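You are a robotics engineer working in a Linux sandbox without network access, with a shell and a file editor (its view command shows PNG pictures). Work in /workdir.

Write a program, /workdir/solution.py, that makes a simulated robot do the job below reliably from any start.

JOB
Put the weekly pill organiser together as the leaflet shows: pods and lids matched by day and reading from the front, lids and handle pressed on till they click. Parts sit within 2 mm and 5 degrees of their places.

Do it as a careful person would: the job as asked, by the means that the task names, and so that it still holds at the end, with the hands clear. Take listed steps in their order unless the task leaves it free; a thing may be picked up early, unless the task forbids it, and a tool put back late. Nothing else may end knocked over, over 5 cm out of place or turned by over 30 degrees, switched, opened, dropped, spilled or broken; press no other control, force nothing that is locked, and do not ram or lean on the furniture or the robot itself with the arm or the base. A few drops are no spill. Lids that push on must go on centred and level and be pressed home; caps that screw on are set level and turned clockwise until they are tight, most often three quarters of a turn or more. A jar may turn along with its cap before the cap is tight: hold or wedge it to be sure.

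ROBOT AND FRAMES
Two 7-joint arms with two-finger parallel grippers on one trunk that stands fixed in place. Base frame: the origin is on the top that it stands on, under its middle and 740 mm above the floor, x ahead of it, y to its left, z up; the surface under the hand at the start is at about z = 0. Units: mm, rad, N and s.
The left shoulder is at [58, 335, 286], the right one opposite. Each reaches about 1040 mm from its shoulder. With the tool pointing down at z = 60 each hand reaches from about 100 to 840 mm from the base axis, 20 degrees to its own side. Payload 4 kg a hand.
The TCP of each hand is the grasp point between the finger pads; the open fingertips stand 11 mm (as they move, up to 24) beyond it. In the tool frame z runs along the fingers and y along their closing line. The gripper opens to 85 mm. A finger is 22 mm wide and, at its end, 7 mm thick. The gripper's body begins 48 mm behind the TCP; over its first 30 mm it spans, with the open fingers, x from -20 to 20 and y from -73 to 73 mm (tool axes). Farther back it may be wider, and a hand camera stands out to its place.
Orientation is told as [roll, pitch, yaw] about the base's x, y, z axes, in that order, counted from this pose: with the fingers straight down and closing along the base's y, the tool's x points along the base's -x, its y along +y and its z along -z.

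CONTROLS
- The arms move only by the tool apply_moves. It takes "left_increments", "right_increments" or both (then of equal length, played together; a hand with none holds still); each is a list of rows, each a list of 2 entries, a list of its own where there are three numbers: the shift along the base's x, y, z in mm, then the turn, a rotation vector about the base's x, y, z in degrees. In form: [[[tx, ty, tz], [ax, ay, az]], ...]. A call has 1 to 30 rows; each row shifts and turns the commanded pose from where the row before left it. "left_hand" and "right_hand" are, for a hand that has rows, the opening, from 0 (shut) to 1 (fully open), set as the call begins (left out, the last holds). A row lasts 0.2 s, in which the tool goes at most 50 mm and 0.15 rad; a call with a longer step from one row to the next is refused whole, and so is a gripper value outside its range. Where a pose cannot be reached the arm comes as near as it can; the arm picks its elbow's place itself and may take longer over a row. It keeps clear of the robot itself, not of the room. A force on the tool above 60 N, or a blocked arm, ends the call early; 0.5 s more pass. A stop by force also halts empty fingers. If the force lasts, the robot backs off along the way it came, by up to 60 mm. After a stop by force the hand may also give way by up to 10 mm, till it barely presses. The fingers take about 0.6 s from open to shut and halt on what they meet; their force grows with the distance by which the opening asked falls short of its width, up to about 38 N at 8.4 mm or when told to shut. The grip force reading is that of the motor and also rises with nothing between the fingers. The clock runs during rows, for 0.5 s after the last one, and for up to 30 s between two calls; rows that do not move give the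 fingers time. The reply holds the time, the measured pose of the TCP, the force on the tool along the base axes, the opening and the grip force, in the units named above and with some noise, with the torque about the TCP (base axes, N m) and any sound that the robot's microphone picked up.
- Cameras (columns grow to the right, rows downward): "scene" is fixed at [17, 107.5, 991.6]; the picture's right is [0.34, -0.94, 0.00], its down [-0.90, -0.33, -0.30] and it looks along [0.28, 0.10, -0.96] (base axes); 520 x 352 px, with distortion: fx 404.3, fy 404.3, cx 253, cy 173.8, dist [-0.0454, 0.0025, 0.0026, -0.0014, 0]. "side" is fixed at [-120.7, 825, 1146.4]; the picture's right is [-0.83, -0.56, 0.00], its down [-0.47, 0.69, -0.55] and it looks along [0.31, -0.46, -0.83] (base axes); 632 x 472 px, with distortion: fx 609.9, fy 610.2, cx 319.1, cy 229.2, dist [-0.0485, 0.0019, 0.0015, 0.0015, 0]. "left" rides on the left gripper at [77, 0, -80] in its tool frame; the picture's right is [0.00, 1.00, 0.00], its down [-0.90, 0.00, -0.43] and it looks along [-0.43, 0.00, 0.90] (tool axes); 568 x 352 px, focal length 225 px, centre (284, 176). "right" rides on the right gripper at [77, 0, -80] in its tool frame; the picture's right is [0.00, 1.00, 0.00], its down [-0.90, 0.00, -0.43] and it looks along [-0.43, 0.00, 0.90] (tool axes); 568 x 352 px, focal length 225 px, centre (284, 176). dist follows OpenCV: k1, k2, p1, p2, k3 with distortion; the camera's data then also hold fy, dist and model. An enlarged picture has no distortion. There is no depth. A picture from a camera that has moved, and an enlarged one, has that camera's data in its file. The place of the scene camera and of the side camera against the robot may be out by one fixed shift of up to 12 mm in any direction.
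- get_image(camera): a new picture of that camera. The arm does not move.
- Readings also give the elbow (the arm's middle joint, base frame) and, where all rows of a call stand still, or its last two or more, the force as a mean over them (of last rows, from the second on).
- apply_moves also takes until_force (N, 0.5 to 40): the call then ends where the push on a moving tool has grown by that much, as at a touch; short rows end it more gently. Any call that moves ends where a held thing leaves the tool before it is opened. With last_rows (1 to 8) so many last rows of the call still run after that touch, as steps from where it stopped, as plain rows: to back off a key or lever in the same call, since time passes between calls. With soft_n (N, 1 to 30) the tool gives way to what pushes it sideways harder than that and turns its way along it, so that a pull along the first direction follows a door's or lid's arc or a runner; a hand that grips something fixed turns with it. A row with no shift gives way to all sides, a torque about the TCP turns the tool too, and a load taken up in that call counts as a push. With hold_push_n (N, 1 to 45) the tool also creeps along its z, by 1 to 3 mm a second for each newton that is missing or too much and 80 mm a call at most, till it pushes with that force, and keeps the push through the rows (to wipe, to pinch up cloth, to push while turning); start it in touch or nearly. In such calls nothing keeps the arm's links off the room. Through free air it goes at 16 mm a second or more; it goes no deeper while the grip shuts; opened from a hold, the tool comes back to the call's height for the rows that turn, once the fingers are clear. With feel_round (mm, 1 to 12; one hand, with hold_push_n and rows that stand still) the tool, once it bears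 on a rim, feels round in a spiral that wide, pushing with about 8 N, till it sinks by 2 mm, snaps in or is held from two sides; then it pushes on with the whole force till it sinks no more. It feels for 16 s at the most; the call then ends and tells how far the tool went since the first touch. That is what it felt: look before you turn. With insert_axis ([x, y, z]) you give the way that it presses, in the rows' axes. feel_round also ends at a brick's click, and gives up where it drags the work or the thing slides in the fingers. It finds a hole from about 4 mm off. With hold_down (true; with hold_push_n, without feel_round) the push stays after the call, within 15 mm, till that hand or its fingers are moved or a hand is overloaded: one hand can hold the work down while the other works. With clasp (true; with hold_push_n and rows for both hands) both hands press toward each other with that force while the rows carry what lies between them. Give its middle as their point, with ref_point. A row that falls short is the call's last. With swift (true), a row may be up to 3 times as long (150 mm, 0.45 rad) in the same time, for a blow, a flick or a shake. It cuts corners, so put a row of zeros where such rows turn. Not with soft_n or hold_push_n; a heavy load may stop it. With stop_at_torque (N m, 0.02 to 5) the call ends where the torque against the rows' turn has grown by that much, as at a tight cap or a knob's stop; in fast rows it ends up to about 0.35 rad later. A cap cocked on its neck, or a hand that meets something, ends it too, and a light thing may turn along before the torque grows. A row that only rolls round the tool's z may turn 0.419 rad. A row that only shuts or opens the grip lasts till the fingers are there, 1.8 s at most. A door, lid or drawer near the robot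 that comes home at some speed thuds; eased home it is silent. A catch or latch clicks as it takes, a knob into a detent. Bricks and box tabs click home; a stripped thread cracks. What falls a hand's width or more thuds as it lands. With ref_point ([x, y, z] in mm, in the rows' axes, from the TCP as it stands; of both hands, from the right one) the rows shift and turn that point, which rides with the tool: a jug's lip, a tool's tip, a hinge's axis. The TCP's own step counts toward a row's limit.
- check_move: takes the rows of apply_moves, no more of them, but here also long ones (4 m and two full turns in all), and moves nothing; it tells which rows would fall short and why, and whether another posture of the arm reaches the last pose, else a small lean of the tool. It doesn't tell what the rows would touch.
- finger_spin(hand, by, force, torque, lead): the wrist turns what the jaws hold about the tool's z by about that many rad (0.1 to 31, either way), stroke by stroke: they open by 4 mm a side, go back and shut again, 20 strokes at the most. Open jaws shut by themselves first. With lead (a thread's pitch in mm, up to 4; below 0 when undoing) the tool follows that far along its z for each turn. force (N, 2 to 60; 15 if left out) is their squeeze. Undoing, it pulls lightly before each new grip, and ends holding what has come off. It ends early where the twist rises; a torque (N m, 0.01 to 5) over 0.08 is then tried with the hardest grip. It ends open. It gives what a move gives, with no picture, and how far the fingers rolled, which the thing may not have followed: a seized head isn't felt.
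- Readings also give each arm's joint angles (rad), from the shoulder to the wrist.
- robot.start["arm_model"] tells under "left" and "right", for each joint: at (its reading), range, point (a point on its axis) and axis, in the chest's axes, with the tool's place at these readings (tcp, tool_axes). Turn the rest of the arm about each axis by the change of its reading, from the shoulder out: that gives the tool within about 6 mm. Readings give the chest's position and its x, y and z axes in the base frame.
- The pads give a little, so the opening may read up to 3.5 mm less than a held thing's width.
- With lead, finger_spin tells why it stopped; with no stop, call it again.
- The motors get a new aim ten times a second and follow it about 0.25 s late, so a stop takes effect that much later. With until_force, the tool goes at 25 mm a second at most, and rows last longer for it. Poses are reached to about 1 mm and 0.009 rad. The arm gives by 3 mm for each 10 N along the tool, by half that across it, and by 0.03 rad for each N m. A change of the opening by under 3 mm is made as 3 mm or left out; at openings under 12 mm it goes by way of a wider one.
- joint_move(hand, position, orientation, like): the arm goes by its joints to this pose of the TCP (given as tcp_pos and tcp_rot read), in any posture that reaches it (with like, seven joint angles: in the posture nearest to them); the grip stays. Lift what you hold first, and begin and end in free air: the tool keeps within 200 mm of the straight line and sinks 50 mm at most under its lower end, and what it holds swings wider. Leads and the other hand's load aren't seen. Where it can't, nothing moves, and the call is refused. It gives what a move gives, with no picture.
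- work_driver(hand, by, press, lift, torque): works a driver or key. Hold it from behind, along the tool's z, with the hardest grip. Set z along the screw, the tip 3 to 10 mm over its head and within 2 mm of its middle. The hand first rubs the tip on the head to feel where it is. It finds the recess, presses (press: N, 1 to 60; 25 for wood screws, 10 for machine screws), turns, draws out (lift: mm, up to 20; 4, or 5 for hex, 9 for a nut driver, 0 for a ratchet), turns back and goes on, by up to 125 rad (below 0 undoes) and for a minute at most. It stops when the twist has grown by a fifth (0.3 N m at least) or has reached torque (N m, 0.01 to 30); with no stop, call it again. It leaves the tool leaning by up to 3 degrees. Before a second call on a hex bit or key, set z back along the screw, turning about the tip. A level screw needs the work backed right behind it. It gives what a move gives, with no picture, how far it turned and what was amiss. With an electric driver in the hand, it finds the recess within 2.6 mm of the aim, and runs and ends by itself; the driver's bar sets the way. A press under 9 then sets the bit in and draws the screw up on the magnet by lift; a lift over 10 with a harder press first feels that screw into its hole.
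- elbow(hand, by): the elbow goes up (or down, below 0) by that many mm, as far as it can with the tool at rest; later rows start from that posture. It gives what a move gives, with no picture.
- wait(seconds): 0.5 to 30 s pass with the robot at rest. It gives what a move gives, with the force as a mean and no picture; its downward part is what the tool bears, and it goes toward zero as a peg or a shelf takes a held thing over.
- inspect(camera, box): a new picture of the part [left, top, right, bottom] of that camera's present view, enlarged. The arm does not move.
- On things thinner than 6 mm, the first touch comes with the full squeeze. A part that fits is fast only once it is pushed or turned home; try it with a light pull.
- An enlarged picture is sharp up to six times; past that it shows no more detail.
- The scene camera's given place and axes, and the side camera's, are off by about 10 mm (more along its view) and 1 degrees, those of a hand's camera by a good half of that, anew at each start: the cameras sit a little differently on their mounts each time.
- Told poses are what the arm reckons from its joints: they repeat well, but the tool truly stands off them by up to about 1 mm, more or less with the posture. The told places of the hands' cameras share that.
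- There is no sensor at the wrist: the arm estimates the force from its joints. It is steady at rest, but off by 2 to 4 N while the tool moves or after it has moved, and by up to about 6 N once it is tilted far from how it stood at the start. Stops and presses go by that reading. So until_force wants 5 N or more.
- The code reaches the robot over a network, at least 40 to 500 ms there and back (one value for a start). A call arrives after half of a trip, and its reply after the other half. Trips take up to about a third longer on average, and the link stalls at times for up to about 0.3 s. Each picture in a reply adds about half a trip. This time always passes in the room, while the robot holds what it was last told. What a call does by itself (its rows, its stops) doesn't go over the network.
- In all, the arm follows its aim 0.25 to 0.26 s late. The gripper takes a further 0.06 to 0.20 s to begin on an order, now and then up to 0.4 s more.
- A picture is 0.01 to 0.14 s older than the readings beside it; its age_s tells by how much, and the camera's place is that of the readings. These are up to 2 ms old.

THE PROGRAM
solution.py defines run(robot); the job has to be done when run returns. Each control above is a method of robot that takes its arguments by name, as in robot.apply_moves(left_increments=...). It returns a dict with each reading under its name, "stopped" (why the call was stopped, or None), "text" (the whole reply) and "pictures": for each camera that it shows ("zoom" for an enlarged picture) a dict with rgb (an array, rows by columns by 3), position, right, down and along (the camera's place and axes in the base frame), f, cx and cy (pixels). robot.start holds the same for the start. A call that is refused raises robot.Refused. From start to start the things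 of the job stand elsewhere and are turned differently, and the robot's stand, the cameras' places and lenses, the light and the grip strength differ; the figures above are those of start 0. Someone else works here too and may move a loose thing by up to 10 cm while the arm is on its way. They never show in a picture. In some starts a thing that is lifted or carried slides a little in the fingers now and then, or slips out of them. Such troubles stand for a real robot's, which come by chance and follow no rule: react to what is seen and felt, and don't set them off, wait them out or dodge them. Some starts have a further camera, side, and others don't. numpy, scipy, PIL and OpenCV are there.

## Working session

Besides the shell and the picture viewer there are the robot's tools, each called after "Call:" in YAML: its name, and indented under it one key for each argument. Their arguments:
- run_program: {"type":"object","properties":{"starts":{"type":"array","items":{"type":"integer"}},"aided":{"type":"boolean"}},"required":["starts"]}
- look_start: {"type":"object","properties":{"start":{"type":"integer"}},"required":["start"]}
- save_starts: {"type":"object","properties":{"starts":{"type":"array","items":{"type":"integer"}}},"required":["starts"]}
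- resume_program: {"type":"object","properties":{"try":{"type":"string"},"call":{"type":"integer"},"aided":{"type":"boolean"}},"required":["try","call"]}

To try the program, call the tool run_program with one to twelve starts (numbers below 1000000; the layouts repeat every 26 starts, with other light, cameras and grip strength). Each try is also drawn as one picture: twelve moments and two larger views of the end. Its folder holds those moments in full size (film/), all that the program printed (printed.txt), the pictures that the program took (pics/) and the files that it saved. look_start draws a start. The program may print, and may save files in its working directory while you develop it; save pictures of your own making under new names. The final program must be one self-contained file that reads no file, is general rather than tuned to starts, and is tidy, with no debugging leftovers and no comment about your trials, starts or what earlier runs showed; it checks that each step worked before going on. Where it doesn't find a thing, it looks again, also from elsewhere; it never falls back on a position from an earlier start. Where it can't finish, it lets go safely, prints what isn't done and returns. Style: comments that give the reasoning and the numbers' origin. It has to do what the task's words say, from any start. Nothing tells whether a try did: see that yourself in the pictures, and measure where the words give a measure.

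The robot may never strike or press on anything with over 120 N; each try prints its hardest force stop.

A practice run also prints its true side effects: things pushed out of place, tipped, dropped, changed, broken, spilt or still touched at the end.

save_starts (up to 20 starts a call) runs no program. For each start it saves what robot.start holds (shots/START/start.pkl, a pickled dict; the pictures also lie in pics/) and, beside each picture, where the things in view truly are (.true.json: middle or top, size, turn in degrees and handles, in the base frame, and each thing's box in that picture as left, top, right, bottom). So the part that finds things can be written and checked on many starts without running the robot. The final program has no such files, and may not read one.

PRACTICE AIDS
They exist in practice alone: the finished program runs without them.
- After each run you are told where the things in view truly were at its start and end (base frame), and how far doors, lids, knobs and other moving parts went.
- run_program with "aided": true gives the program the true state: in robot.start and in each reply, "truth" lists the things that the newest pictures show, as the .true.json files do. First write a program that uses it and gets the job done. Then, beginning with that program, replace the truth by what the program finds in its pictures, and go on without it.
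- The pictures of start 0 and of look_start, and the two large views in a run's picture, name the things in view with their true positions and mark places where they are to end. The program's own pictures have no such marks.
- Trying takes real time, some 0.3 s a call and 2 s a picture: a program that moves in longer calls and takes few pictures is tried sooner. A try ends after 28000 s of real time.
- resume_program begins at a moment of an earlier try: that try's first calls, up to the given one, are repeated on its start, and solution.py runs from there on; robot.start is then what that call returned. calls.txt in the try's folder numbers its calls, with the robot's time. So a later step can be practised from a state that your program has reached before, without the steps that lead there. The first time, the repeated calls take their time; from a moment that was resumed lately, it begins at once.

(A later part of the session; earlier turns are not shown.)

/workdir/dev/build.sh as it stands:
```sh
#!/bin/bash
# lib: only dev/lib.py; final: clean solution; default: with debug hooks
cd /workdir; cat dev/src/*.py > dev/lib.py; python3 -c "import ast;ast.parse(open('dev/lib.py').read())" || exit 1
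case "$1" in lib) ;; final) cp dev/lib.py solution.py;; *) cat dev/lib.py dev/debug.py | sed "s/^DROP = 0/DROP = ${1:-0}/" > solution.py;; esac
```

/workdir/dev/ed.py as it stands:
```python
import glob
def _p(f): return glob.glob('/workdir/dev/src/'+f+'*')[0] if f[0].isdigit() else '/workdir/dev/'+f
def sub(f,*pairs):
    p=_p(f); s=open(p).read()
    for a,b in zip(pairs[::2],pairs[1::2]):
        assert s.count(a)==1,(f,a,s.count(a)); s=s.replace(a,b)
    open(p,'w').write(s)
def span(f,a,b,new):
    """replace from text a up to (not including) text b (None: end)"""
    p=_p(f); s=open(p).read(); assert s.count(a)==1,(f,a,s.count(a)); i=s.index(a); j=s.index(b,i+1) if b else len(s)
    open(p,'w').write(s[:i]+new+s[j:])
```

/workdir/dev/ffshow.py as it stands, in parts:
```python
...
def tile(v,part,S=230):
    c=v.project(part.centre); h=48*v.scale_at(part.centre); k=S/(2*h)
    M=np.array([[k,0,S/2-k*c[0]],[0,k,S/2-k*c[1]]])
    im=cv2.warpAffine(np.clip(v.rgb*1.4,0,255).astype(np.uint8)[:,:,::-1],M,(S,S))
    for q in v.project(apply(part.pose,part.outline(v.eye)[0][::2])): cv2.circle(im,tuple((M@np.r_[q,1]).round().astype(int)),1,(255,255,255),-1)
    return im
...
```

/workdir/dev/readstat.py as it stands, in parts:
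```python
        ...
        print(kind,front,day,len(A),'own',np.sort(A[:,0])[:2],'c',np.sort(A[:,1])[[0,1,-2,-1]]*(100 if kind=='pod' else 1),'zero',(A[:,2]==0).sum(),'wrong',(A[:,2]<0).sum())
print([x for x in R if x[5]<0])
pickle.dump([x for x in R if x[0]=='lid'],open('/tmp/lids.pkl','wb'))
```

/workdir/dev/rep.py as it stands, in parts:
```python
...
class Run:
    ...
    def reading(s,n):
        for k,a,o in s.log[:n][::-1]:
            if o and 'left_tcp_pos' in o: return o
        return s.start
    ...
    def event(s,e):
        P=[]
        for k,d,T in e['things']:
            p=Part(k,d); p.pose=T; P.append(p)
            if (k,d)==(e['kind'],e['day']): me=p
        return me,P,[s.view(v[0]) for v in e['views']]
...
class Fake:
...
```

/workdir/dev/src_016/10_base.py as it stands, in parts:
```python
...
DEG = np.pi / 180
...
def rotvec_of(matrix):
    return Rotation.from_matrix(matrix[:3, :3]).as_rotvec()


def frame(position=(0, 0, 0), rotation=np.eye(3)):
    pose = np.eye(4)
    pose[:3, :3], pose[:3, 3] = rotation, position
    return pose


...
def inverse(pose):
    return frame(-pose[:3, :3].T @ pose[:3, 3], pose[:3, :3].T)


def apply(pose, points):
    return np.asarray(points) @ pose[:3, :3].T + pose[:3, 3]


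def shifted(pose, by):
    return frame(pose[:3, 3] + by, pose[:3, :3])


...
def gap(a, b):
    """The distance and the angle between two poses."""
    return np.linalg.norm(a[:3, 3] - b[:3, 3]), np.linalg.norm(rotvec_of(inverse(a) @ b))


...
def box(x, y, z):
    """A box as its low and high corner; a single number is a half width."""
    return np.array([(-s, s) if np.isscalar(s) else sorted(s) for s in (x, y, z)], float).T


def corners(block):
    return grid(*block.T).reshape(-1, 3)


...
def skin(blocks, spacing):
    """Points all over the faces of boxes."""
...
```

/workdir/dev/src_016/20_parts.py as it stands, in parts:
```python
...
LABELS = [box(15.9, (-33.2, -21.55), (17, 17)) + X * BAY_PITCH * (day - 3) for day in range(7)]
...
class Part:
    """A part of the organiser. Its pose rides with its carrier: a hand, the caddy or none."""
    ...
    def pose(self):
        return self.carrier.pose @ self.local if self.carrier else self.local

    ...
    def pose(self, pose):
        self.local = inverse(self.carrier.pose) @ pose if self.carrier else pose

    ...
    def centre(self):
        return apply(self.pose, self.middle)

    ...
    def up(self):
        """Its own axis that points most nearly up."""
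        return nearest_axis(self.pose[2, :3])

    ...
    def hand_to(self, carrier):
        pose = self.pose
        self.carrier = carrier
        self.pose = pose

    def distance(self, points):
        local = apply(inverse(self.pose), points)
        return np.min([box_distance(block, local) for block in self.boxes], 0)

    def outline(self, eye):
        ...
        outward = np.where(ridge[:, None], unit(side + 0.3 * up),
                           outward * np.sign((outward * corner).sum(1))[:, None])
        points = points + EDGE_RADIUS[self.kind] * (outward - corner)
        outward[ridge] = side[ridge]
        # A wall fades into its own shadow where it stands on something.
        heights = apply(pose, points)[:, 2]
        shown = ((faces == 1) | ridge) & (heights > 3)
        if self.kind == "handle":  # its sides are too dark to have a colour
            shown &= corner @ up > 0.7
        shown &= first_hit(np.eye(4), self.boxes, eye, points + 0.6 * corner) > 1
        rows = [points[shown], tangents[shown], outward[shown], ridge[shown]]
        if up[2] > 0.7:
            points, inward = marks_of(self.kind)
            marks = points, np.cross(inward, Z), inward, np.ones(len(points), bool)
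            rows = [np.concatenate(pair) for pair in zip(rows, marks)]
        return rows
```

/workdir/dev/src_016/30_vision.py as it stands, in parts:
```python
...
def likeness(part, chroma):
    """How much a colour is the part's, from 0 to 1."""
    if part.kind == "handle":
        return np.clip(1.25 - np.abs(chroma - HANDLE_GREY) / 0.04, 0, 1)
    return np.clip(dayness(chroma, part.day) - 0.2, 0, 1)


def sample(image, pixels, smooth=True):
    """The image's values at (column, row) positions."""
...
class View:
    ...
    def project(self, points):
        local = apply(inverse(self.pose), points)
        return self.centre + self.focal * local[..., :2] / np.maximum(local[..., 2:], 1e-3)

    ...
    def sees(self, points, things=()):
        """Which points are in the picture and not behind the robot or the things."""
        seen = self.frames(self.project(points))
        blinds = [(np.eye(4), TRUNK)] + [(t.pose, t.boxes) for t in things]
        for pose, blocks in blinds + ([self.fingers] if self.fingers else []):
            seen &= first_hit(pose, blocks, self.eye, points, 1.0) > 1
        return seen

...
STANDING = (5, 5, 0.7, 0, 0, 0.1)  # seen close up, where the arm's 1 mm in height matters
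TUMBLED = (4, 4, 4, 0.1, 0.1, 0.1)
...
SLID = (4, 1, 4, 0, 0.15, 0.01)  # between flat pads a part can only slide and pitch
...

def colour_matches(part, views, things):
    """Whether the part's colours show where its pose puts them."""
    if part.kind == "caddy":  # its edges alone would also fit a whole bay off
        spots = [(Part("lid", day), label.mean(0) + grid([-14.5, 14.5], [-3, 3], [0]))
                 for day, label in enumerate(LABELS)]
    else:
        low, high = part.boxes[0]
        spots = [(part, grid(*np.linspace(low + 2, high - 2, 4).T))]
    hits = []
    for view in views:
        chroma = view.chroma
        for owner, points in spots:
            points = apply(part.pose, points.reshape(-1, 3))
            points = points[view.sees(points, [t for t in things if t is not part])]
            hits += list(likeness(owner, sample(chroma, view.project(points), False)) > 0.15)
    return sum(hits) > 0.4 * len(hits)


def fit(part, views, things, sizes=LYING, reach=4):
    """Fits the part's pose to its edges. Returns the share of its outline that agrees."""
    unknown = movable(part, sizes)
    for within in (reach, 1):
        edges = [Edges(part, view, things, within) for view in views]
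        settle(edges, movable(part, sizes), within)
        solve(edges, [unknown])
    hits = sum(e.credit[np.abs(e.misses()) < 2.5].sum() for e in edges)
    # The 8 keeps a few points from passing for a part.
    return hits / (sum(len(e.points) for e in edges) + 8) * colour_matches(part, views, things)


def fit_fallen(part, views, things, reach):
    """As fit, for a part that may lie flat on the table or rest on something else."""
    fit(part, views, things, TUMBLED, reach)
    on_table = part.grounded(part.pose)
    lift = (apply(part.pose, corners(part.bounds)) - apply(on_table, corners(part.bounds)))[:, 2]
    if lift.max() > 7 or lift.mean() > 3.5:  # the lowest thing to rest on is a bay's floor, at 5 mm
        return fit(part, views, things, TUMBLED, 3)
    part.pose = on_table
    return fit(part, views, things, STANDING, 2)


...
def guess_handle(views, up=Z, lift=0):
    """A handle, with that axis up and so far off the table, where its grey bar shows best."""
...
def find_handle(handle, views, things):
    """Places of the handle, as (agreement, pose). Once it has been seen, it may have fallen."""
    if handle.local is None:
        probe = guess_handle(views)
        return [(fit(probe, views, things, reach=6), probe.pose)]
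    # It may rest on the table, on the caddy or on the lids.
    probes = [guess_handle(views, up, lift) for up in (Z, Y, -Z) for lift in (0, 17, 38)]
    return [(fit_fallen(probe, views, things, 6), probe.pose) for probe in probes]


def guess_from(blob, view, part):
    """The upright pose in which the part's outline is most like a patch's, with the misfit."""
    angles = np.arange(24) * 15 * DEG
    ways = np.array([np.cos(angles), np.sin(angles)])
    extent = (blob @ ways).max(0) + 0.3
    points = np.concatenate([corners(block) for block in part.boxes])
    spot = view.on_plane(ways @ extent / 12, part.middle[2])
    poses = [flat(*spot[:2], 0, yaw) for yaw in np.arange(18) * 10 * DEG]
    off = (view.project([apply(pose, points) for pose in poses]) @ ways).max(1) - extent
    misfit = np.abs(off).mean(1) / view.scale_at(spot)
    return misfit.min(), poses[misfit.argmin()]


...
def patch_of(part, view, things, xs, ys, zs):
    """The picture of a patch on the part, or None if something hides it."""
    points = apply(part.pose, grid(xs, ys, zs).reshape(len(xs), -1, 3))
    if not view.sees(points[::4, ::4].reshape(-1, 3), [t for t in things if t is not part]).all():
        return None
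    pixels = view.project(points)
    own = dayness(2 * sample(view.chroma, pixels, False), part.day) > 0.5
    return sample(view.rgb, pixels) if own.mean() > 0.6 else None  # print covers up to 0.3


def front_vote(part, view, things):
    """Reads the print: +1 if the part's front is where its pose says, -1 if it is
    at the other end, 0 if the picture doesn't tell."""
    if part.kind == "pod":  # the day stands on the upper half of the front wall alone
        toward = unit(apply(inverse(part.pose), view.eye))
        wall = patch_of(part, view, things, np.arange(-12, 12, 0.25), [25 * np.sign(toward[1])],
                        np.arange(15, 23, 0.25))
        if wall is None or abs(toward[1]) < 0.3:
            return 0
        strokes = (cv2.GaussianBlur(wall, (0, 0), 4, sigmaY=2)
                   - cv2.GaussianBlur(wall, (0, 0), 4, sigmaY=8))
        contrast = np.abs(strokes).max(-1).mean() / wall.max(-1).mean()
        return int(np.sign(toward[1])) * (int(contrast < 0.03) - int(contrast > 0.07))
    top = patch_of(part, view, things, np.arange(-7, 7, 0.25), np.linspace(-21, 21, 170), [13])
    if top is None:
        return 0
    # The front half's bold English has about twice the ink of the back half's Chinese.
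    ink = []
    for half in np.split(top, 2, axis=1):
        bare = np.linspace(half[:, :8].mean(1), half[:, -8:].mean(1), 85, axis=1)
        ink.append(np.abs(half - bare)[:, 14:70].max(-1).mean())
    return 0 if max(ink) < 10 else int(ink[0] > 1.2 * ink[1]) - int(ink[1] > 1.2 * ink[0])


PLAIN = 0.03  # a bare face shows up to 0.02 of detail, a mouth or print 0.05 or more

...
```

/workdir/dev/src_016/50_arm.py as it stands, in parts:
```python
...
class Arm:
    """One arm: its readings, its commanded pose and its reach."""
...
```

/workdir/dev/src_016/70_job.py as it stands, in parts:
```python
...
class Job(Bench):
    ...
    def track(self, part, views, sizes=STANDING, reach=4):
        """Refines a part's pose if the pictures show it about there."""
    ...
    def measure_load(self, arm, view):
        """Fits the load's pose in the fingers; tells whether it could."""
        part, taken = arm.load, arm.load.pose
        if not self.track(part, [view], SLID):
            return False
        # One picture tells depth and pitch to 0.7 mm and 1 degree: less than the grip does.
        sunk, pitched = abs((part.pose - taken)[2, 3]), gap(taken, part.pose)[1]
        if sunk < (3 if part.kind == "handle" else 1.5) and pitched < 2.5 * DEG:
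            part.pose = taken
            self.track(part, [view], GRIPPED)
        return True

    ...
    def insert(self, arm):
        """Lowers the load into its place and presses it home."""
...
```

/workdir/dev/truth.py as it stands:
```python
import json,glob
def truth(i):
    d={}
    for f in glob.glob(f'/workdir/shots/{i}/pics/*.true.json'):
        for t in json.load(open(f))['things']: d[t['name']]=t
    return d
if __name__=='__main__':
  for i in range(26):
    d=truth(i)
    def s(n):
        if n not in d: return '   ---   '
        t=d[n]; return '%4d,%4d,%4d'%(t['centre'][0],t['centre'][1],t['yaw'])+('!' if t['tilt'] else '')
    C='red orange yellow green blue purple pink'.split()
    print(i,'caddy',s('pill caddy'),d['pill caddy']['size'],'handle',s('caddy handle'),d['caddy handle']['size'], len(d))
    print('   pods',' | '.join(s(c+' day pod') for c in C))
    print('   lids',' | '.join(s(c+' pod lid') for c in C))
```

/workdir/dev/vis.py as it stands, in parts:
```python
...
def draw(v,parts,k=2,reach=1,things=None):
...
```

```bash
cd /workdir/dev; cat > /tmp/e.py <<'E'
from ed import *
span('30','    top = patch_of(part, view, things, np.arange(-7','PLAIN = 0.03','''    top = patch_of(part, view, things, np.arange(-11, 11, 0.25), np.linspace(-19, 19, 152), [13])
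    if top is None:
        return 0
    # The front half's English has 1.8 to 5 times the share of upright strokes that the back
    # half's Chinese has, however the light falls.
    across, along = (np.square(slope).reshape(len(top), 2, -1).sum((0, 2)) + 1
                     for slope in np.gradient(cv2.GaussianBlur(top, (0, 0), 1.5), axis=(0, 1)))
    front, back = across / along
    return int(front > 1.3 * back) - int(back > 1.3 * front)


''')
sub('30','''    return sample(view.rgb, pixels) if own.mean() > 0.6 else None  # print covers up to 0.3''',
'''    return sample(view.rgb, pixels) if own.mean() > 0.25 else None  # print covers up to 0.7''')
span('30','def colour_matches(','def fit(part','''def colour_matches(part, views, things):
    """Whether the part's colours show where its pose puts them."""
    spots = [(part, part, skin([part.boxes[0] + [[2], [-2]]], 12))]  # whose colour, on what, where
    if part.kind == "caddy":  # its edges alone would also fit a whole bay off
        spots = [(Part("lid", day), part, label.mean(0) + corners(box(14.5, 3, 0)))
                 for day, label in enumerate(LABELS)]
        spots += [(t, t, corners(box(15, 24, 0)) + t.bounds[1] * Z)
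                  for t in things if t.carrier is part and t.day is not None]
    hits = []
    for view in views:
        chroma = view.chroma
        for owner, bearer, points in spots:
            points = apply(bearer.pose, points)
            points = points[view.sees(points, [t for t in things if t is not bearer])]
            hits += list(likeness(owner, sample(chroma, view.project(points), False)) > 0.15)
    return sum(hits) > 0.4 * len(hits)


''')
sub('30','''        return fit(part, views, things, TUMBLED, 3)
''','''        agreement = fit(part, views, things, TUMBLED, 3)
        hull = apply(part.pose, skin(part.boxes, 4))
        return agreement - 0.15 * all(thing.distance(hull).min() > 4 for thing in things)
''','''    """As fit, for a part that may lie flat on the table or rest on something else."""
''','''    """As fit, for a part that may lie flat on the table or rest on something else.

    A pose that none of the known things would hold up counts for less.
    """
''')
span('30','    if handle.local is None:\n        probe = guess_handle','def guess_from','''    probe = guess_handle(views)
    standing = fit(probe, views, things, reach=6), probe.pose
    if handle.local is None or standing[0] > 0.8:
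        return [standing]
    # It may rest on the table, on the caddy or on the lids.
    probes = [guess_handle(views, up, lift) for up in (Z, Y, -Z) for lift in (0, 17, 38)]
    return [standing] + [(fit_fallen(probe, views, things, 6), probe.pose) for probe in probes]


''')
sub('70','''        if not self.track(part, [view], SLID):''','''        if not any(self.track(part, [view], SLID, reach) for reach in (4, 9)):''')
E
PYTHONPATH=. python3 /tmp/e.py; ./build.sh; sed -i "s/^print(\[x for x in R if x\[5\]<0\])/print([x[6:8] for x in R if x[5]<0])/" readstat.py;  OMP_NUM_THREADS=1 python3 readstat.py '01[56]' | cut -c1-150
cat > retrack.py <<'E'
"""Re-runs every recorded track with the present code and lists the changes."""
import sys; sys.path.insert(0,'/workdir/dev')
from rep import *
import glob
def one(d):
    r=Run(d.split('/')[-1]); out=[]; votes=[]
    for e in r.ev:
        me,P,V=r.event(e); cad=[p for p in P if p.kind=='caddy'][0]
        for p in P:
            if p is not cad and gap(p.pose,cad.pose@p.seat)[0]<4: p.hand_to(cad)
        if e['ok']:
            me.pose=e['after']
            if not colour_matches(me,V,P): out.append(('colour fails',d[-11:],e['n'],me.name))
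            if me.kind=='lid' and tuple(e['sizes'])==SLID: votes.append(front_vote(me,V[0],P))
        else:
            s=[]
            for reach in (4,9):
                me.pose=e['before']; s.append(round(float(fit(me,V,P,e['sizes'],reach)),2))
            out.append(('was false',d[-11:],e['n'],me.name,s,(inverse(e['before'])@me.pose)[:3,3].round(1)))
    return out,votes
from multiprocessing import Pool
with Pool(2) as p:
    for o,v in p.imap(one,[d for d in sorted(glob.glob('/workdir/runs/'+sys.argv[1]+'_*')) if '015_start32' not in d]):
        print(dict(Counter(v)),end=' ')
        for x in o: print('\n',*x)
E
OMP_NUM_THREADS=1 python3 retrack.py '01[56]'
```

```text
pod True 0 28 own [0.28 0.36] c [12.28 12.64 18.63 19.24] zero 0 wrong 0
pod True 1 22 own [0.56 0.61] c [11.12 11.64 20.54 21.37] zero 0 wrong 0
pod True 2 16 own [0.98 1.  ] c [13.75 13.76 17.42 18.82] zero 0 wrong 0
pod True 3 25 own [0.66 0.73] c [16.69 17.47 22.83 23.33] zero 0 wrong 0
pod True 4 22 own [0.6  0.65] c [11.42 11.64 18.11 18.53] zero 0 wrong 0
pod True 5 19 own [0.58 0.61] c [13.4  13.57 18.79 20.66] zero 0 wrong 0
pod True 6 25 own [0.58 0.76] c [13.96 14.25 21.47 21.77] zero 0 wrong 0
pod False 0 37 own [1. 1.] c [0.47 0.53 1.67 1.94] zero 0 wrong 0
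pod False 1 27 own [1. 1.] c [0.67 0.73 1.74 2.13] zero 0 wrong 0
pod False 2 31 own [1. 1.] c [0.5  0.57 1.75 1.77] zero 0 wrong 0
pod False 3 22 own [1. 1.] c [0.63 0.67 1.49 1.8 ] zero 0 wrong 0
pod False 4 25 own [1. 1.] c [0.64 0.7  1.59 1.94] zero 0 wrong 0
pod False 5 27 own [1. 1.] c [0.56 0.62 1.83 1.94] zero 0 wrong 0
pod False 6 21 own [1. 1.] c [0.47 0.57 1.29 1.33] zero 0 wrong 0
lid True 0 24 own [0.8 0.8] c [1.59 1.86 2.59 2.7 ] zero 0 wrong 0
lid True 1 23 own [0.85 0.85] c [1.5  1.53 2.1  3.23] zero 0 wrong 0
lid True 2 23 own [0.88 0.89] c [1.75 1.77 2.39 2.51] zero 0 wrong 0
lid True 3 31 own [0.76 0.77] c [0.98 0.99 1.79 1.84] zero 0 wrong 0
lid True 4 23 own [0.83 0.83] c [1.28 1.54 2.1  2.77] zero 0 wrong 0
lid True 5 26 own [0.83 0.84] c [1.4  1.52 2.45 2.75] zero 0 wrong 0
lid True 6 24 own [0.73 0.83] c [1.68 1.7  2.34 2.35] zero 0 wrong 0
[]
{1: 8} {1: 7} {1: 8} {1: 8} 
 was false 015_start31 285 caddy [0.95, 0.95] [ 0.2  0.3 -0.1]
{1: 8} {1: 8} 
 was false 015_start45 596 handle [0.28, 0.28] [ 0.  -4.1 -0.1]

 was false 015_start45 629 handle [0.0, 0.0] [ 0. -0.  0.]
{1: 11} {1: 8} {1: 8} {1: 8} 
 was false 015_start49 209 THU pod [0.0, 0.0] [0. 0. 0.]
{1: 7} 
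 was false 015_start50 296 caddy [0.88, 0.88] [ 4.9 -1.1 -0.2]
{-1: 1, 1: 8} {1: 7} {1: 7} {1: 7} {1: 8} {1: 10} {1: 11} 
 was false 016_start41 116 MON pod [0.19, 0.5] [-0.1  0.8 -4.6]

 was false 016_start41 226 TUE pod [0.15, 0.49] [ 0.5  0.2 -2.1]

 was false 016_start41 231 TUE pod [0.37, 0.31] [ 0.1 -0.8 -2.7]
{1: 8} {1: 8} {1: 8} 
 was false 016_start45 540 handle [0.4, 0.4] [-0.   0.1  0. ]

 was false 016_start45 562 handle [0.0, 0.0] [ 0.  0. -0.]
{1: 8} {1: 7} 
 was false 016_start51 286 caddy [0.94, 0.94] [ 0.2 -0.1 -0. ]
```

```bash
cd /workdir/dev; cat > /tmp/a.py <<'E'
import sys; sys.path.insert(0,'/workdir/dev')
from rep import *
ims=[]
r=Run('016_start32')
for e in r.ev:
    if e['kind']=='lid' and tuple(e['sizes'])==SLID:
        me,P,V=r.event(e); me.pose=e['after']
        if front_vote(me,V[0],P)<0: print(e['n'],me.name); ims.append(draw(V[0],[me],1,things=P))
r=Run('016_start41')
for n in (116,226,231):
    e=[e for e in r.ev if e['n']==n and not e['ok']][0]; me,P,V=r.event(e); me.pose=e['before']
    arm=Arm(Fake(r),dict(r.reading(n)),'right'); me.hand_to(arm); L=me.local
    for sizes,reach in ((SLID,9),((6,1,6,0,.3,.01),9),((6,1,6,0,.3,.01),14)):
        me.local=L; s=fit(me,V,P,sizes,reach); d=inverse(L@frame(me.middle))@me.local@frame(me.middle); print(n,round(s,2),d[:3,3],rotvec_of(d)/DEG)
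        if sizes is SLID: ims.append(draw(V[0],[me],1,things=P))
tile([cv2.resize(i,(568,352)) for i in ims],'a.png',2)
E
python3 /tmp/a.py
```

```text
444 THU lid
116 0.5 [ 0.04  0.77 -4.57] [0.   0.45 0.01]
116 0.49 [ 0.09  0.78 -4.52] [0.   0.79 0.05]
116 0.85 [-0.32  0.75 -4.33] [-0.    1.31 -0.06]
226 0.49 [ 2.96  0.22 -2.34] [ 0.   10.19  0.11]
226 0.49 [ 3.05  0.22 -2.35] [ 0.   10.18  0.13]
226 0.5 [ 3.01  0.22 -2.35] [ 0.   10.19  0.12]
231 0.31 [ 2.24 -0.83 -2.86] [0.   8.73 0.04]
231 0.29 [ 3.38 -0.6  -3.04] [-0.    8.66 -0.06]
231 0.31 [ 2.34 -0.81 -2.87] [0.   8.73 0.  ]
```

View /workdir/dev/a.png

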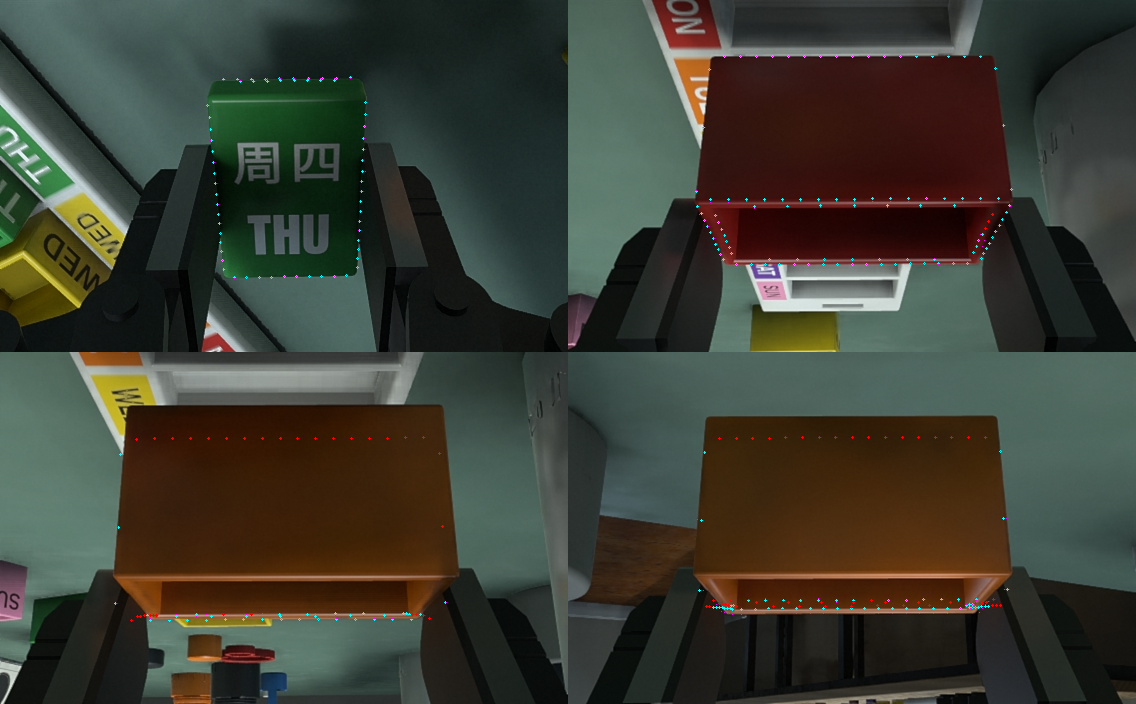

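```bash
cd /workdir/dev; cat > /tmp/a.py <<'E'
import sys; sys.path.insert(0,'/workdir/dev')
from rep import *
import glob
def one(d):
    r=Run(d.split('/')[-1]); out=[]; sc=[]
    for e in r.ev:
        if tuple(e['sizes'])!=SLID or e['kind']=='handle': continue
        me=Part(e['kind'],e['day']); sc.append(e['score'])
        D=apply(e['after'],me.middle)-apply(e['before'],me.middle)
        if e['score']>0.68 and np.linalg.norm(D)<2.8: continue
        me,P,V=r.event(e); me.pose=e['before']
        arm=Arm(Fake(r),dict(r.reading(e['n'])),r.log[e['n']-1][1]['camera']); me.hand_to(arm); s=''
        for sag in (0,4,8):
            me.pose=shifted(e['before'],-sag*Z); a=fit(me,V,P,SLID); q=inverse(e['before']@frame(me.middle))@me.pose@frame(me.middle)
            s+=' | %.2f x%5.1f z%5.1f p%5.1f'%(a,q[0,3],q[2,3],rotvec_of(q)[1]/DEG)
        out.append('%s %3d %s'%(d[-11:],e['n'],me.name)+s)
    return out,sc
from multiprocessing import Pool
S=[]
with Pool(2) as p:
    for o,v in p.imap(one,[d for d in sorted(glob.glob('/workdir/runs/01[56]_*'))]):
        S+=v
        for x in o: print(x)
print(np.percentile(S,[1,5,25,50]))
E
OMP_NUM_THREADS=1 python3 /tmp/a.py
```

```text
015_start26 496 FRI lid | 0.78 x  0.8 z -4.9 p -0.1 | 0.79 x  0.9 z -4.9 p -0.2 | 0.79 x  0.9 z -5.0 p -0.3
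015_start28 187 WED pod | 0.67 x  0.8 z -1.5 p -0.0 | 0.60 x  0.8 z -1.6 p -0.0 | 0.25 x -0.2 z -7.9 p  0.0
015_start28 207 WED pod | 0.64 x -0.0 z  1.0 p  0.6 | 0.59 x  2.1 z -3.1 p  2.0 | 0.37 x  1.0 z -4.3 p-12.3
015_start28 288 SAT pod | 0.65 x -0.8 z -0.0 p  0.5 | 0.44 x  1.6 z -3.1 p  0.1 | 0.14 x -1.9 z -5.9 p  1.7
015_start30 355 TUE lid | 0.75 x  0.6 z -1.3 p -0.0 | 0.75 x  0.6 z -1.3 p -0.0 | 0.37 x  0.6 z -1.4 p -0.0
015_start31 220 FRI pod | 0.69 x  0.1 z -3.5 p -0.9 | 0.69 x  0.1 z -3.5 p -0.8 | 0.69 x  0.1 z -3.5 p -0.8
015_start31 277 SUN pod | 0.65 x -0.7 z  0.6 p  0.6 | 0.65 x -0.6 z  0.5 p  0.5 | 0.29 x  1.0 z -3.9 p -6.3
015_start31 413 FRI lid | 0.66 x  1.0 z -3.9 p -0.0 | 0.65 x  1.0 z -4.3 p -0.0 | 0.41 x  0.9 z -4.1 p -0.0
015_start39 236 WED pod | 0.73 x  0.1 z -3.9 p -0.7 | 0.73 x  0.1 z -3.9 p -0.7 | 0.73 x  0.0 z -4.0 p -0.7
015_start39 350 SUN pod | 0.66 x  0.5 z  0.4 p  0.1 | 0.53 x  2.4 z -3.0 p  1.4 | 0.17 x -2.0 z -3.0 p  0.9
015_start39 378 MON lid | 0.70 x  2.3 z -2.2 p -2.9 | 0.78 x  0.5 z -4.6 p  0.1 | 0.77 x  0.5 z -4.6 p  0.2
015_start39 406 TUE lid | 0.79 x  0.1 z -4.5 p  0.5 | 0.76 x  0.7 z -3.5 p -0.5 | 0.78 x -0.1 z -4.8 p  0.9
015_start39 459 THU lid | 0.84 x -0.6 z -2.9 p -0.3 | 0.84 x -0.7 z -3.0 p -0.2 | 0.84 x -0.7 z -3.0 p -0.2
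015_start39 487 FRI lid | 0.64 x -0.7 z -1.8 p  0.9 | 0.56 x -1.3 z -3.1 p  3.7 | 0.64 x -0.8 z -2.0 p  1.2
015_start39 547 SUN lid | 0.65 x  0.3 z -1.4 p -0.0 | 0.64 x  0.3 z -1.5 p  0.0 | 0.43 x  0.3 z -2.7 p  0.0
015_start45 268 SUN pod | 0.62 x -0.8 z -3.0 p  0.0 | 0.63 x -0.8 z -3.0 p  0.1 | 0.62 x  1.1 z -6.7 p  1.6
015_start45 361 WED lid | 0.65 x -0.3 z -2.2 p  1.3 | 0.64 x -0.3 z -2.3 p  1.5 | 0.65 x -0.3 z -2.3 p  1.6
015_start46 112 MON pod | 0.67 x -0.7 z -0.6 p  0.0 | 0.60 x -0.7 z -0.7 p  0.0 | 0.34 x -0.1 z -4.4 p  0.0
015_start46 130 MON pod | 0.66 x -0.5 z -0.6 p  2.1 | 0.66 x -0.5 z -0.6 p  2.2 | 0.52 x  0.5 z -3.5 p -2.9
015_start46 208 WED pod | 0.68 x  0.3 z  0.5 p  1.7 | 0.50 x  1.3 z -2.5 p -3.7 | 0.33 x -0.5 z -3.9 p  3.3
015_start46 434 WED lid | 0.45 x -0.2 z -2.3 p -0.0 | 0.55 x -0.3 z -4.9 p  0.0 | 0.62 x -0.3 z -5.2 p  0.0
015_start46 626 SUN lid | 0.67 x  0.8 z -4.7 p  0.1 | 0.68 x  1.1 z -5.2 p -0.4 | 0.68 x  1.2 z -5.2 p -0.5
015_start46 630 SUN lid | 0.65 x -0.5 z  0.4 p -0.6 | 0.68 x  0.2 z -0.6 p -1.8 | 0.45 x -1.1 z -2.8 p 13.9
015_start47 247 FRI pod | 0.64 x -0.6 z  0.4 p  0.0 | 0.37 x -0.8 z -1.3 p -0.0 | 0.21 x -0.3 z -2.3 p  0.0
015_start47 318 SUN pod | 0.67 x  0.3 z -0.1 p  0.2 | 0.68 x  0.3 z -0.1 p  0.2 | 0.43 x  2.2 z -3.8 p -1.0
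015_start48 299 MON lid | 0.73 x  2.4 z -1.9 p -6.0 | 0.72 x  2.5 z -2.0 p -6.4 | 0.32 x -4.4 z -2.6 p -9.2
015_start50 165 MON pod | 0.66 x  1.6 z -4.4 p -4.0 | 0.71 x  1.9 z -4.3 p  0.4 | 0.72 x  1.9 z -4.4 p  0.5
015_start50 231 TUE pod | 0.82 x  0.5 z -4.3 p -0.0 | 0.83 x  0.5 z -4.3 p  0.0 | 0.84 x  0.5 z -4.4 p -0.0
015_start50 427 TUE lid | 0.80 x  1.2 z -2.8 p -1.8 | 0.80 x  1.3 z -2.9 p -1.8 | 0.36 x -0.7 z -4.4 p 14.0
015_start50 499 FRI lid | 0.67 x -1.1 z -1.1 p -0.1 | 0.60 x -0.7 z -1.7 p  4.6 | 0.37 x -0.4 z-10.7 p  5.3
015_start50 523 SAT lid | 0.82 x  1.7 z -2.5 p  0.1 | 0.83 x  1.7 z -2.5 p  0.0 | 0.36 x -6.2 z -3.3 p  2.6
016_start32 216 TUE pod | 0.68 x  1.1 z -0.2 p  0.0 | 0.47 x  4.1 z -4.1 p -6.1 | 0.25 x  1.3 z -6.6 p -4.7
016_start32 238 TUE pod | 0.67 x -0.4 z -0.2 p -0.4 | 0.45 x -2.4 z -2.8 p -0.2 | 0.12 x  0.9 z -5.2 p -2.0
016_start32 265 WED pod | 0.63 x  1.3 z -0.2 p -0.2 | 0.64 x  1.3 z -0.2 p -0.2 | 0.35 x -2.4 z -4.9 p -3.7
016_start32 321 FRI pod | 0.64 x  0.8 z  0.2 p  0.1 | 0.38 x  3.8 z -3.5 p -3.7 | 0.15 x  1.3 z -7.9 p -4.1
016_start32 649 SUN lid | 0.64 x -0.4 z -0.5 p  0.4 | 0.69 x  3.2 z -4.4 p -8.1 | 0.27 x -5.2 z -3.3 p-12.6
016_start33 271 SAT pod | 0.75 x -0.4 z -3.9 p -1.1 | 0.76 x -0.6 z -4.0 p -0.4 | 0.63 x -1.5 z -6.3 p -1.8
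016_start33 512 SUN lid | 0.59 x -0.7 z -2.6 p -0.0 | 0.59 x -0.7 z -2.7 p  0.1 | 0.59 x -0.7 z -2.8 p  0.1
016_start35 188 THU pod | 0.67 x -2.1 z  0.2 p  0.7 | 0.68 x -2.1 z  0.1 p  0.7 | 0.49 x -0.8 z -3.0 p -2.7
016_start35 246 SAT pod | 0.67 x -2.3 z  0.1 p  0.3 | 0.65 x -2.2 z  0.0 p  0.3 | 0.36 x  1.0 z -4.2 p  4.7
016_start37 185 TUE pod | 0.67 x -0.7 z  0.5 p  0.8 | 0.68 x -0.7 z  0.5 p  0.7 | 0.39 x  2.5 z -5.8 p -1.4
016_start37 216 WED pod | 0.72 x -2.7 z -3.6 p  2.4 | 0.77 x -2.5 z -4.0 p  2.5 | 0.74 x -2.5 z -4.1 p  2.5
016_start37 244 THU pod | 0.65 x -0.1 z -0.4 p  0.5 | 0.65 x -0.1 z -0.4 p  0.5 | 0.48 x  1.2 z -3.5 p -2.7
016_start37 270 FRI pod | 0.71 x -0.6 z -3.9 p  1.6 | 0.70 x -0.6 z -4.0 p  1.7 | 0.71 x -0.6 z -4.0 p  1.7
016_start37 299 SAT pod | 0.66 x -1.3 z  0.3 p  2.4 | 0.66 x -1.5 z  0.4 p  0.7 | 0.49 x -0.6 z -2.3 p -4.3
016_start37 328 SUN pod | 0.58 x -1.0 z -0.5 p  1.4 | 0.52 x  0.6 z -3.7 p  2.1 | 0.42 x -0.8 z -2.5 p -5.9
016_start37 568 SUN lid | 0.63 x  0.2 z -1.0 p -1.2 | 0.65 x  0.1 z -0.8 p -0.3 | 0.43 x -2.5 z -1.7 p  6.9
016_start38 161 TUE pod | 0.73 x -0.3 z  0.2 p  0.0 | 0.74 x -0.3 z  0.2 p  0.0 | 0.62 x  0.6 z -6.4 p  0.0
016_start38 346 MON lid | 0.65 x  0.2 z  0.9 p -0.4 | 0.45 x  1.4 z -1.1 p -0.0 | 0.20 x  7.5 z -2.7 p  4.5
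016_start38 476 SAT lid | 0.75 x  4.2 z  1.6 p -3.6 | 0.74 x  4.2 z  1.5 p -3.3 | 0.76 x  2.6 z -0.9 p -0.6
016_start41 116 MON pod | 0.19 x  0.7 z -1.8 p  2.7 | 0.86 x -0.3 z -4.3 p  1.3 | 0.42 x -1.9 z -4.9 p -2.0
016_start41 120 MON pod | 0.73 x  0.2 z -4.3 p  1.1 | 0.82 x  0.2 z -4.2 p  1.3 | 0.82 x  0.2 z -4.3 p  1.3
016_start41 226 TUE pod | 0.15 x  1.6 z  0.2 p -0.3 | 0.85 x -1.2 z -4.0 p -0.5 | 0.43 x -2.9 z -7.9 p 12.3
016_start41 231 TUE pod | 0.37 x  3.1 z -2.6 p  6.2 | 0.84 x -0.8 z -3.7 p -0.4 | 0.46 x  3.3 z -5.6 p -2.1
016_start41 375 FRI pod | 0.70 x  0.8 z -3.1 p  0.4 | 0.70 x  0.8 z -3.1 p  0.4 | 0.47 x  2.4 z -6.7 p -1.0
016_start41 558 WED lid | 0.63 x  0.4 z -1.1 p  0.0 | 0.63 x  0.4 z -1.1 p  0.0 | 0.49 x  0.3 z -3.1 p -0.0
016_start41 667 FRI lid | 0.76 x -1.4 z -4.6 p -2.2 | 0.76 x -1.5 z -4.6 p -2.2 | 0.68 x  0.6 z -4.4 p  2.6
016_start41 760 SUN lid | 0.64 x  1.4 z  1.4 p -1.5 | 0.74 x -1.8 z -2.1 p  5.5 | 0.29 x  3.2 z -1.4 p -2.7
016_start42 463 SUN lid | 0.68 x  0.4 z -0.5 p  0.0 | 0.69 x  0.4 z -0.5 p  0.0 | 0.63 x  0.7 z -4.4 p -0.0
016_start43 290 SUN pod | 0.63 x -0.9 z  0.2 p  0.5 | 0.63 x -1.0 z  0.4 p  0.5 | 0.42 x  0.9 z -3.5 p -0.6
016_start45 271 SUN pod | 0.59 x -0.8 z  0.6 p  0.4 | 0.61 x -0.7 z  0.5 p  0.3 | 0.40 x  1.0 z -3.1 p -1.1
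016_start45 362 WED lid | 0.67 x -0.1 z -1.9 p  0.4 | 0.68 x -0.1 z -2.0 p  0.4 | 0.67 x -0.1 z -2.0 p  0.5
016_start48 270 SUN pod | 0.66 x  0.3 z -0.2 p -0.0 | 0.66 x  0.3 z -0.2 p -0.0 | 0.50 x  2.2 z -3.6 p  1.3
016_start48 297 MON lid | 0.62 x -1.2 z  1.9 p  2.5 | 0.72 x  2.8 z -2.4 p -5.8 | 0.41 x -5.2 z -3.9 p -8.0
016_start51 181 WED pod | 0.65 x -1.0 z  0.4 p  2.3 | 0.66 x -1.1 z  0.4 p  0.7 | 0.52 x  0.4 z -2.9 p  0.0
016_start51 247 FRI pod | 0.72 x  0.3 z -3.2 p  1.8 | 0.74 x  0.1 z -2.7 p -0.5 | 0.32 x  1.9 z -6.8 p  1.0
016_start51 364 MON lid | 0.79 x  1.1 z -3.1 p -0.4 | 0.79 x  1.1 z -3.1 p -0.5 | 0.54 x  1.8 z -5.2 p  4.2
016_start51 510 SUN lid | 0.73 x -0.4 z -2.9 p  0.3 | 0.73 x -0.4 z -2.9 p  0.4 | 0.74 x -0.5 z -3.0 p  0.4
[0.55 0.65 0.72 0.76]
```

```bash
cd /workdir/dev; cat > /tmp/a.py <<'E'
import sys; sys.path.insert(0,'/workdir/dev')
from rep import *
ims=[]
for name,n in (('016_start38',476),('016_start48',297),('016_start41',760),('016_start33',512)):
    r=Run(name); e=[e for e in r.ev if e['n']==n and tuple(e['sizes'])==SLID][0]; me,P,V=r.event(e)
    for k in ('before','after'):
        me.pose=e[k]; ims.append(draw(V[0],[me],1,things=P))
tile([cv2.resize(i,(568,352))[30:-30] for i in ims],'a.png',2)
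E
python3 /tmp/a.py
```

```text
(no output)
```

View /workdir/dev/a.png

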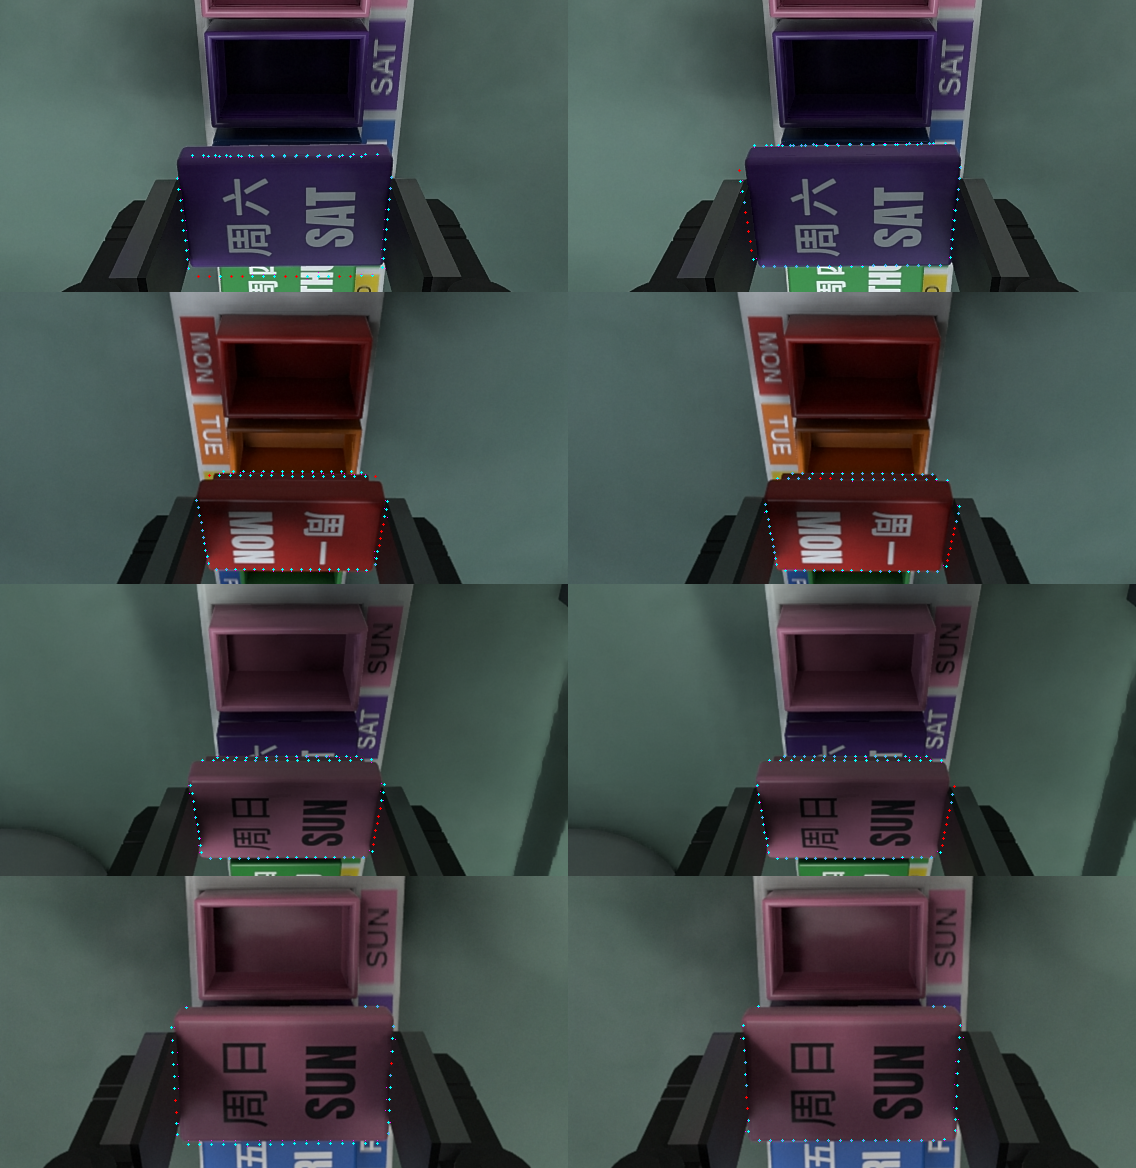

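```bash
cd /workdir/dev; cat > /tmp/e.py <<'E'
from ed import *
sub('20','''            shown &= corner @ up > 0.7
''','''            shown &= corner @ up > 0.7
        if self.kind == "lid" and up[2] > 0.7:  # its plug is lost in its shadow
            shown &= points[:, 2] > 4
''')
E
PYTHONPATH=. python3 /tmp/e.py; ./build.sh; cat > /tmp/a.py <<'E'
import sys; sys.path.insert(0,'/workdir/dev')
from rep import *
import glob
VAR=[SLID,(2,1,4,0,.03,.01),(1,1,4,0,.01,.01),(.5,1,4,0,.004,.01),(.2,1,4,0,.002,.01)]
def one(d):
    r=Run(d.split('/')[-1]); out=[]; seen=set()
    for e in r.ev:
        if e['kind']!='lid': continue
        if tuple(e['sizes'])==STANDING: seen.discard(e['day'])
        if tuple(e['sizes'])!=SLID or e['day'] in seen: continue
        seen.add(e['day'])
        name=r.log[e['n']-1][1]['camera']
        pr=[(a,o) for k,a,o in r.log[e['n']:e['n']+7] if 'hold_push_n' in a]
        if not pr or 'snap' not in pr[0][1]['text']: continue
        me,P,V=r.event(e); me.pose=e['before']
        arm=Arm(Fake(r),dict(r.reading(e['n'])),name); me.hand_to(arm)
        true=28-(Arm(Fake(r),dict(pr[0][1]),name).pose@me.local)[2,3]-0.8
        row=[true,apply(e['after'],me.middle)[2]-me.centre[2]]
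        for sizes in VAR:
            F=[]
            for sag in (0,4):
                me.pose=shifted(e['before'],-sag*Z); a=fit(me,V,P,sizes); F.append((sag*.015-a,me.centre[2]-apply(e['before'],me.middle)[2]))
            row+=[min(F)[1]]
        out.append(row)
    return out
from multiprocessing import Pool
with Pool(2) as p: A=np.array(sum(p.map(one,[d for d in sorted(glob.glob('/workdir/runs/01[56]_*'))]),[]))
print(np.histogram(A[:,0],np.arange(-7,3,.5))[0]); E=A[:,1:]-A[:,:1]
print(len(A),E.mean(0),E.std(0),abs(E).max(0)); print(A[A[:,0]<-1.5])
E
OMP_NUM_THREADS=1 python3 /tmp/a.py
```

```text
[  0   0   0   0   0   2   0   0   0   3   2   0  16 106  20   0   0   0   0]
149 [-0.63 -0.88 -0.75 -0.54 -0.42 -0.27] [0.64 0.56 0.52 0.56 0.57 0.69] [2.31 2.92 2.29 2.23 2.07 2.48]
[[-4.1  -4.86 -5.12 -5.09 -4.98 -4.77 -4.23]
 [-4.09 -4.49 -4.83 -4.78 -4.67 -4.55 -4.51]
 [-2.2  -2.87 -2.84 -2.84 -2.84 -2.79 -2.51]
 [-1.8  -2.84 -2.89 -2.78 -2.46 -1.87 -1.5 ]
 [-1.5  -2.54 -2.7  -2.66 -2.55 -2.06 -1.09]
 [-2.5  -3.07 -3.16 -3.11 -3.03 -2.69 -1.84]
 [-2.5  -2.88 -3.12 -3.19 -2.91 -2.75 -2.55]]
```

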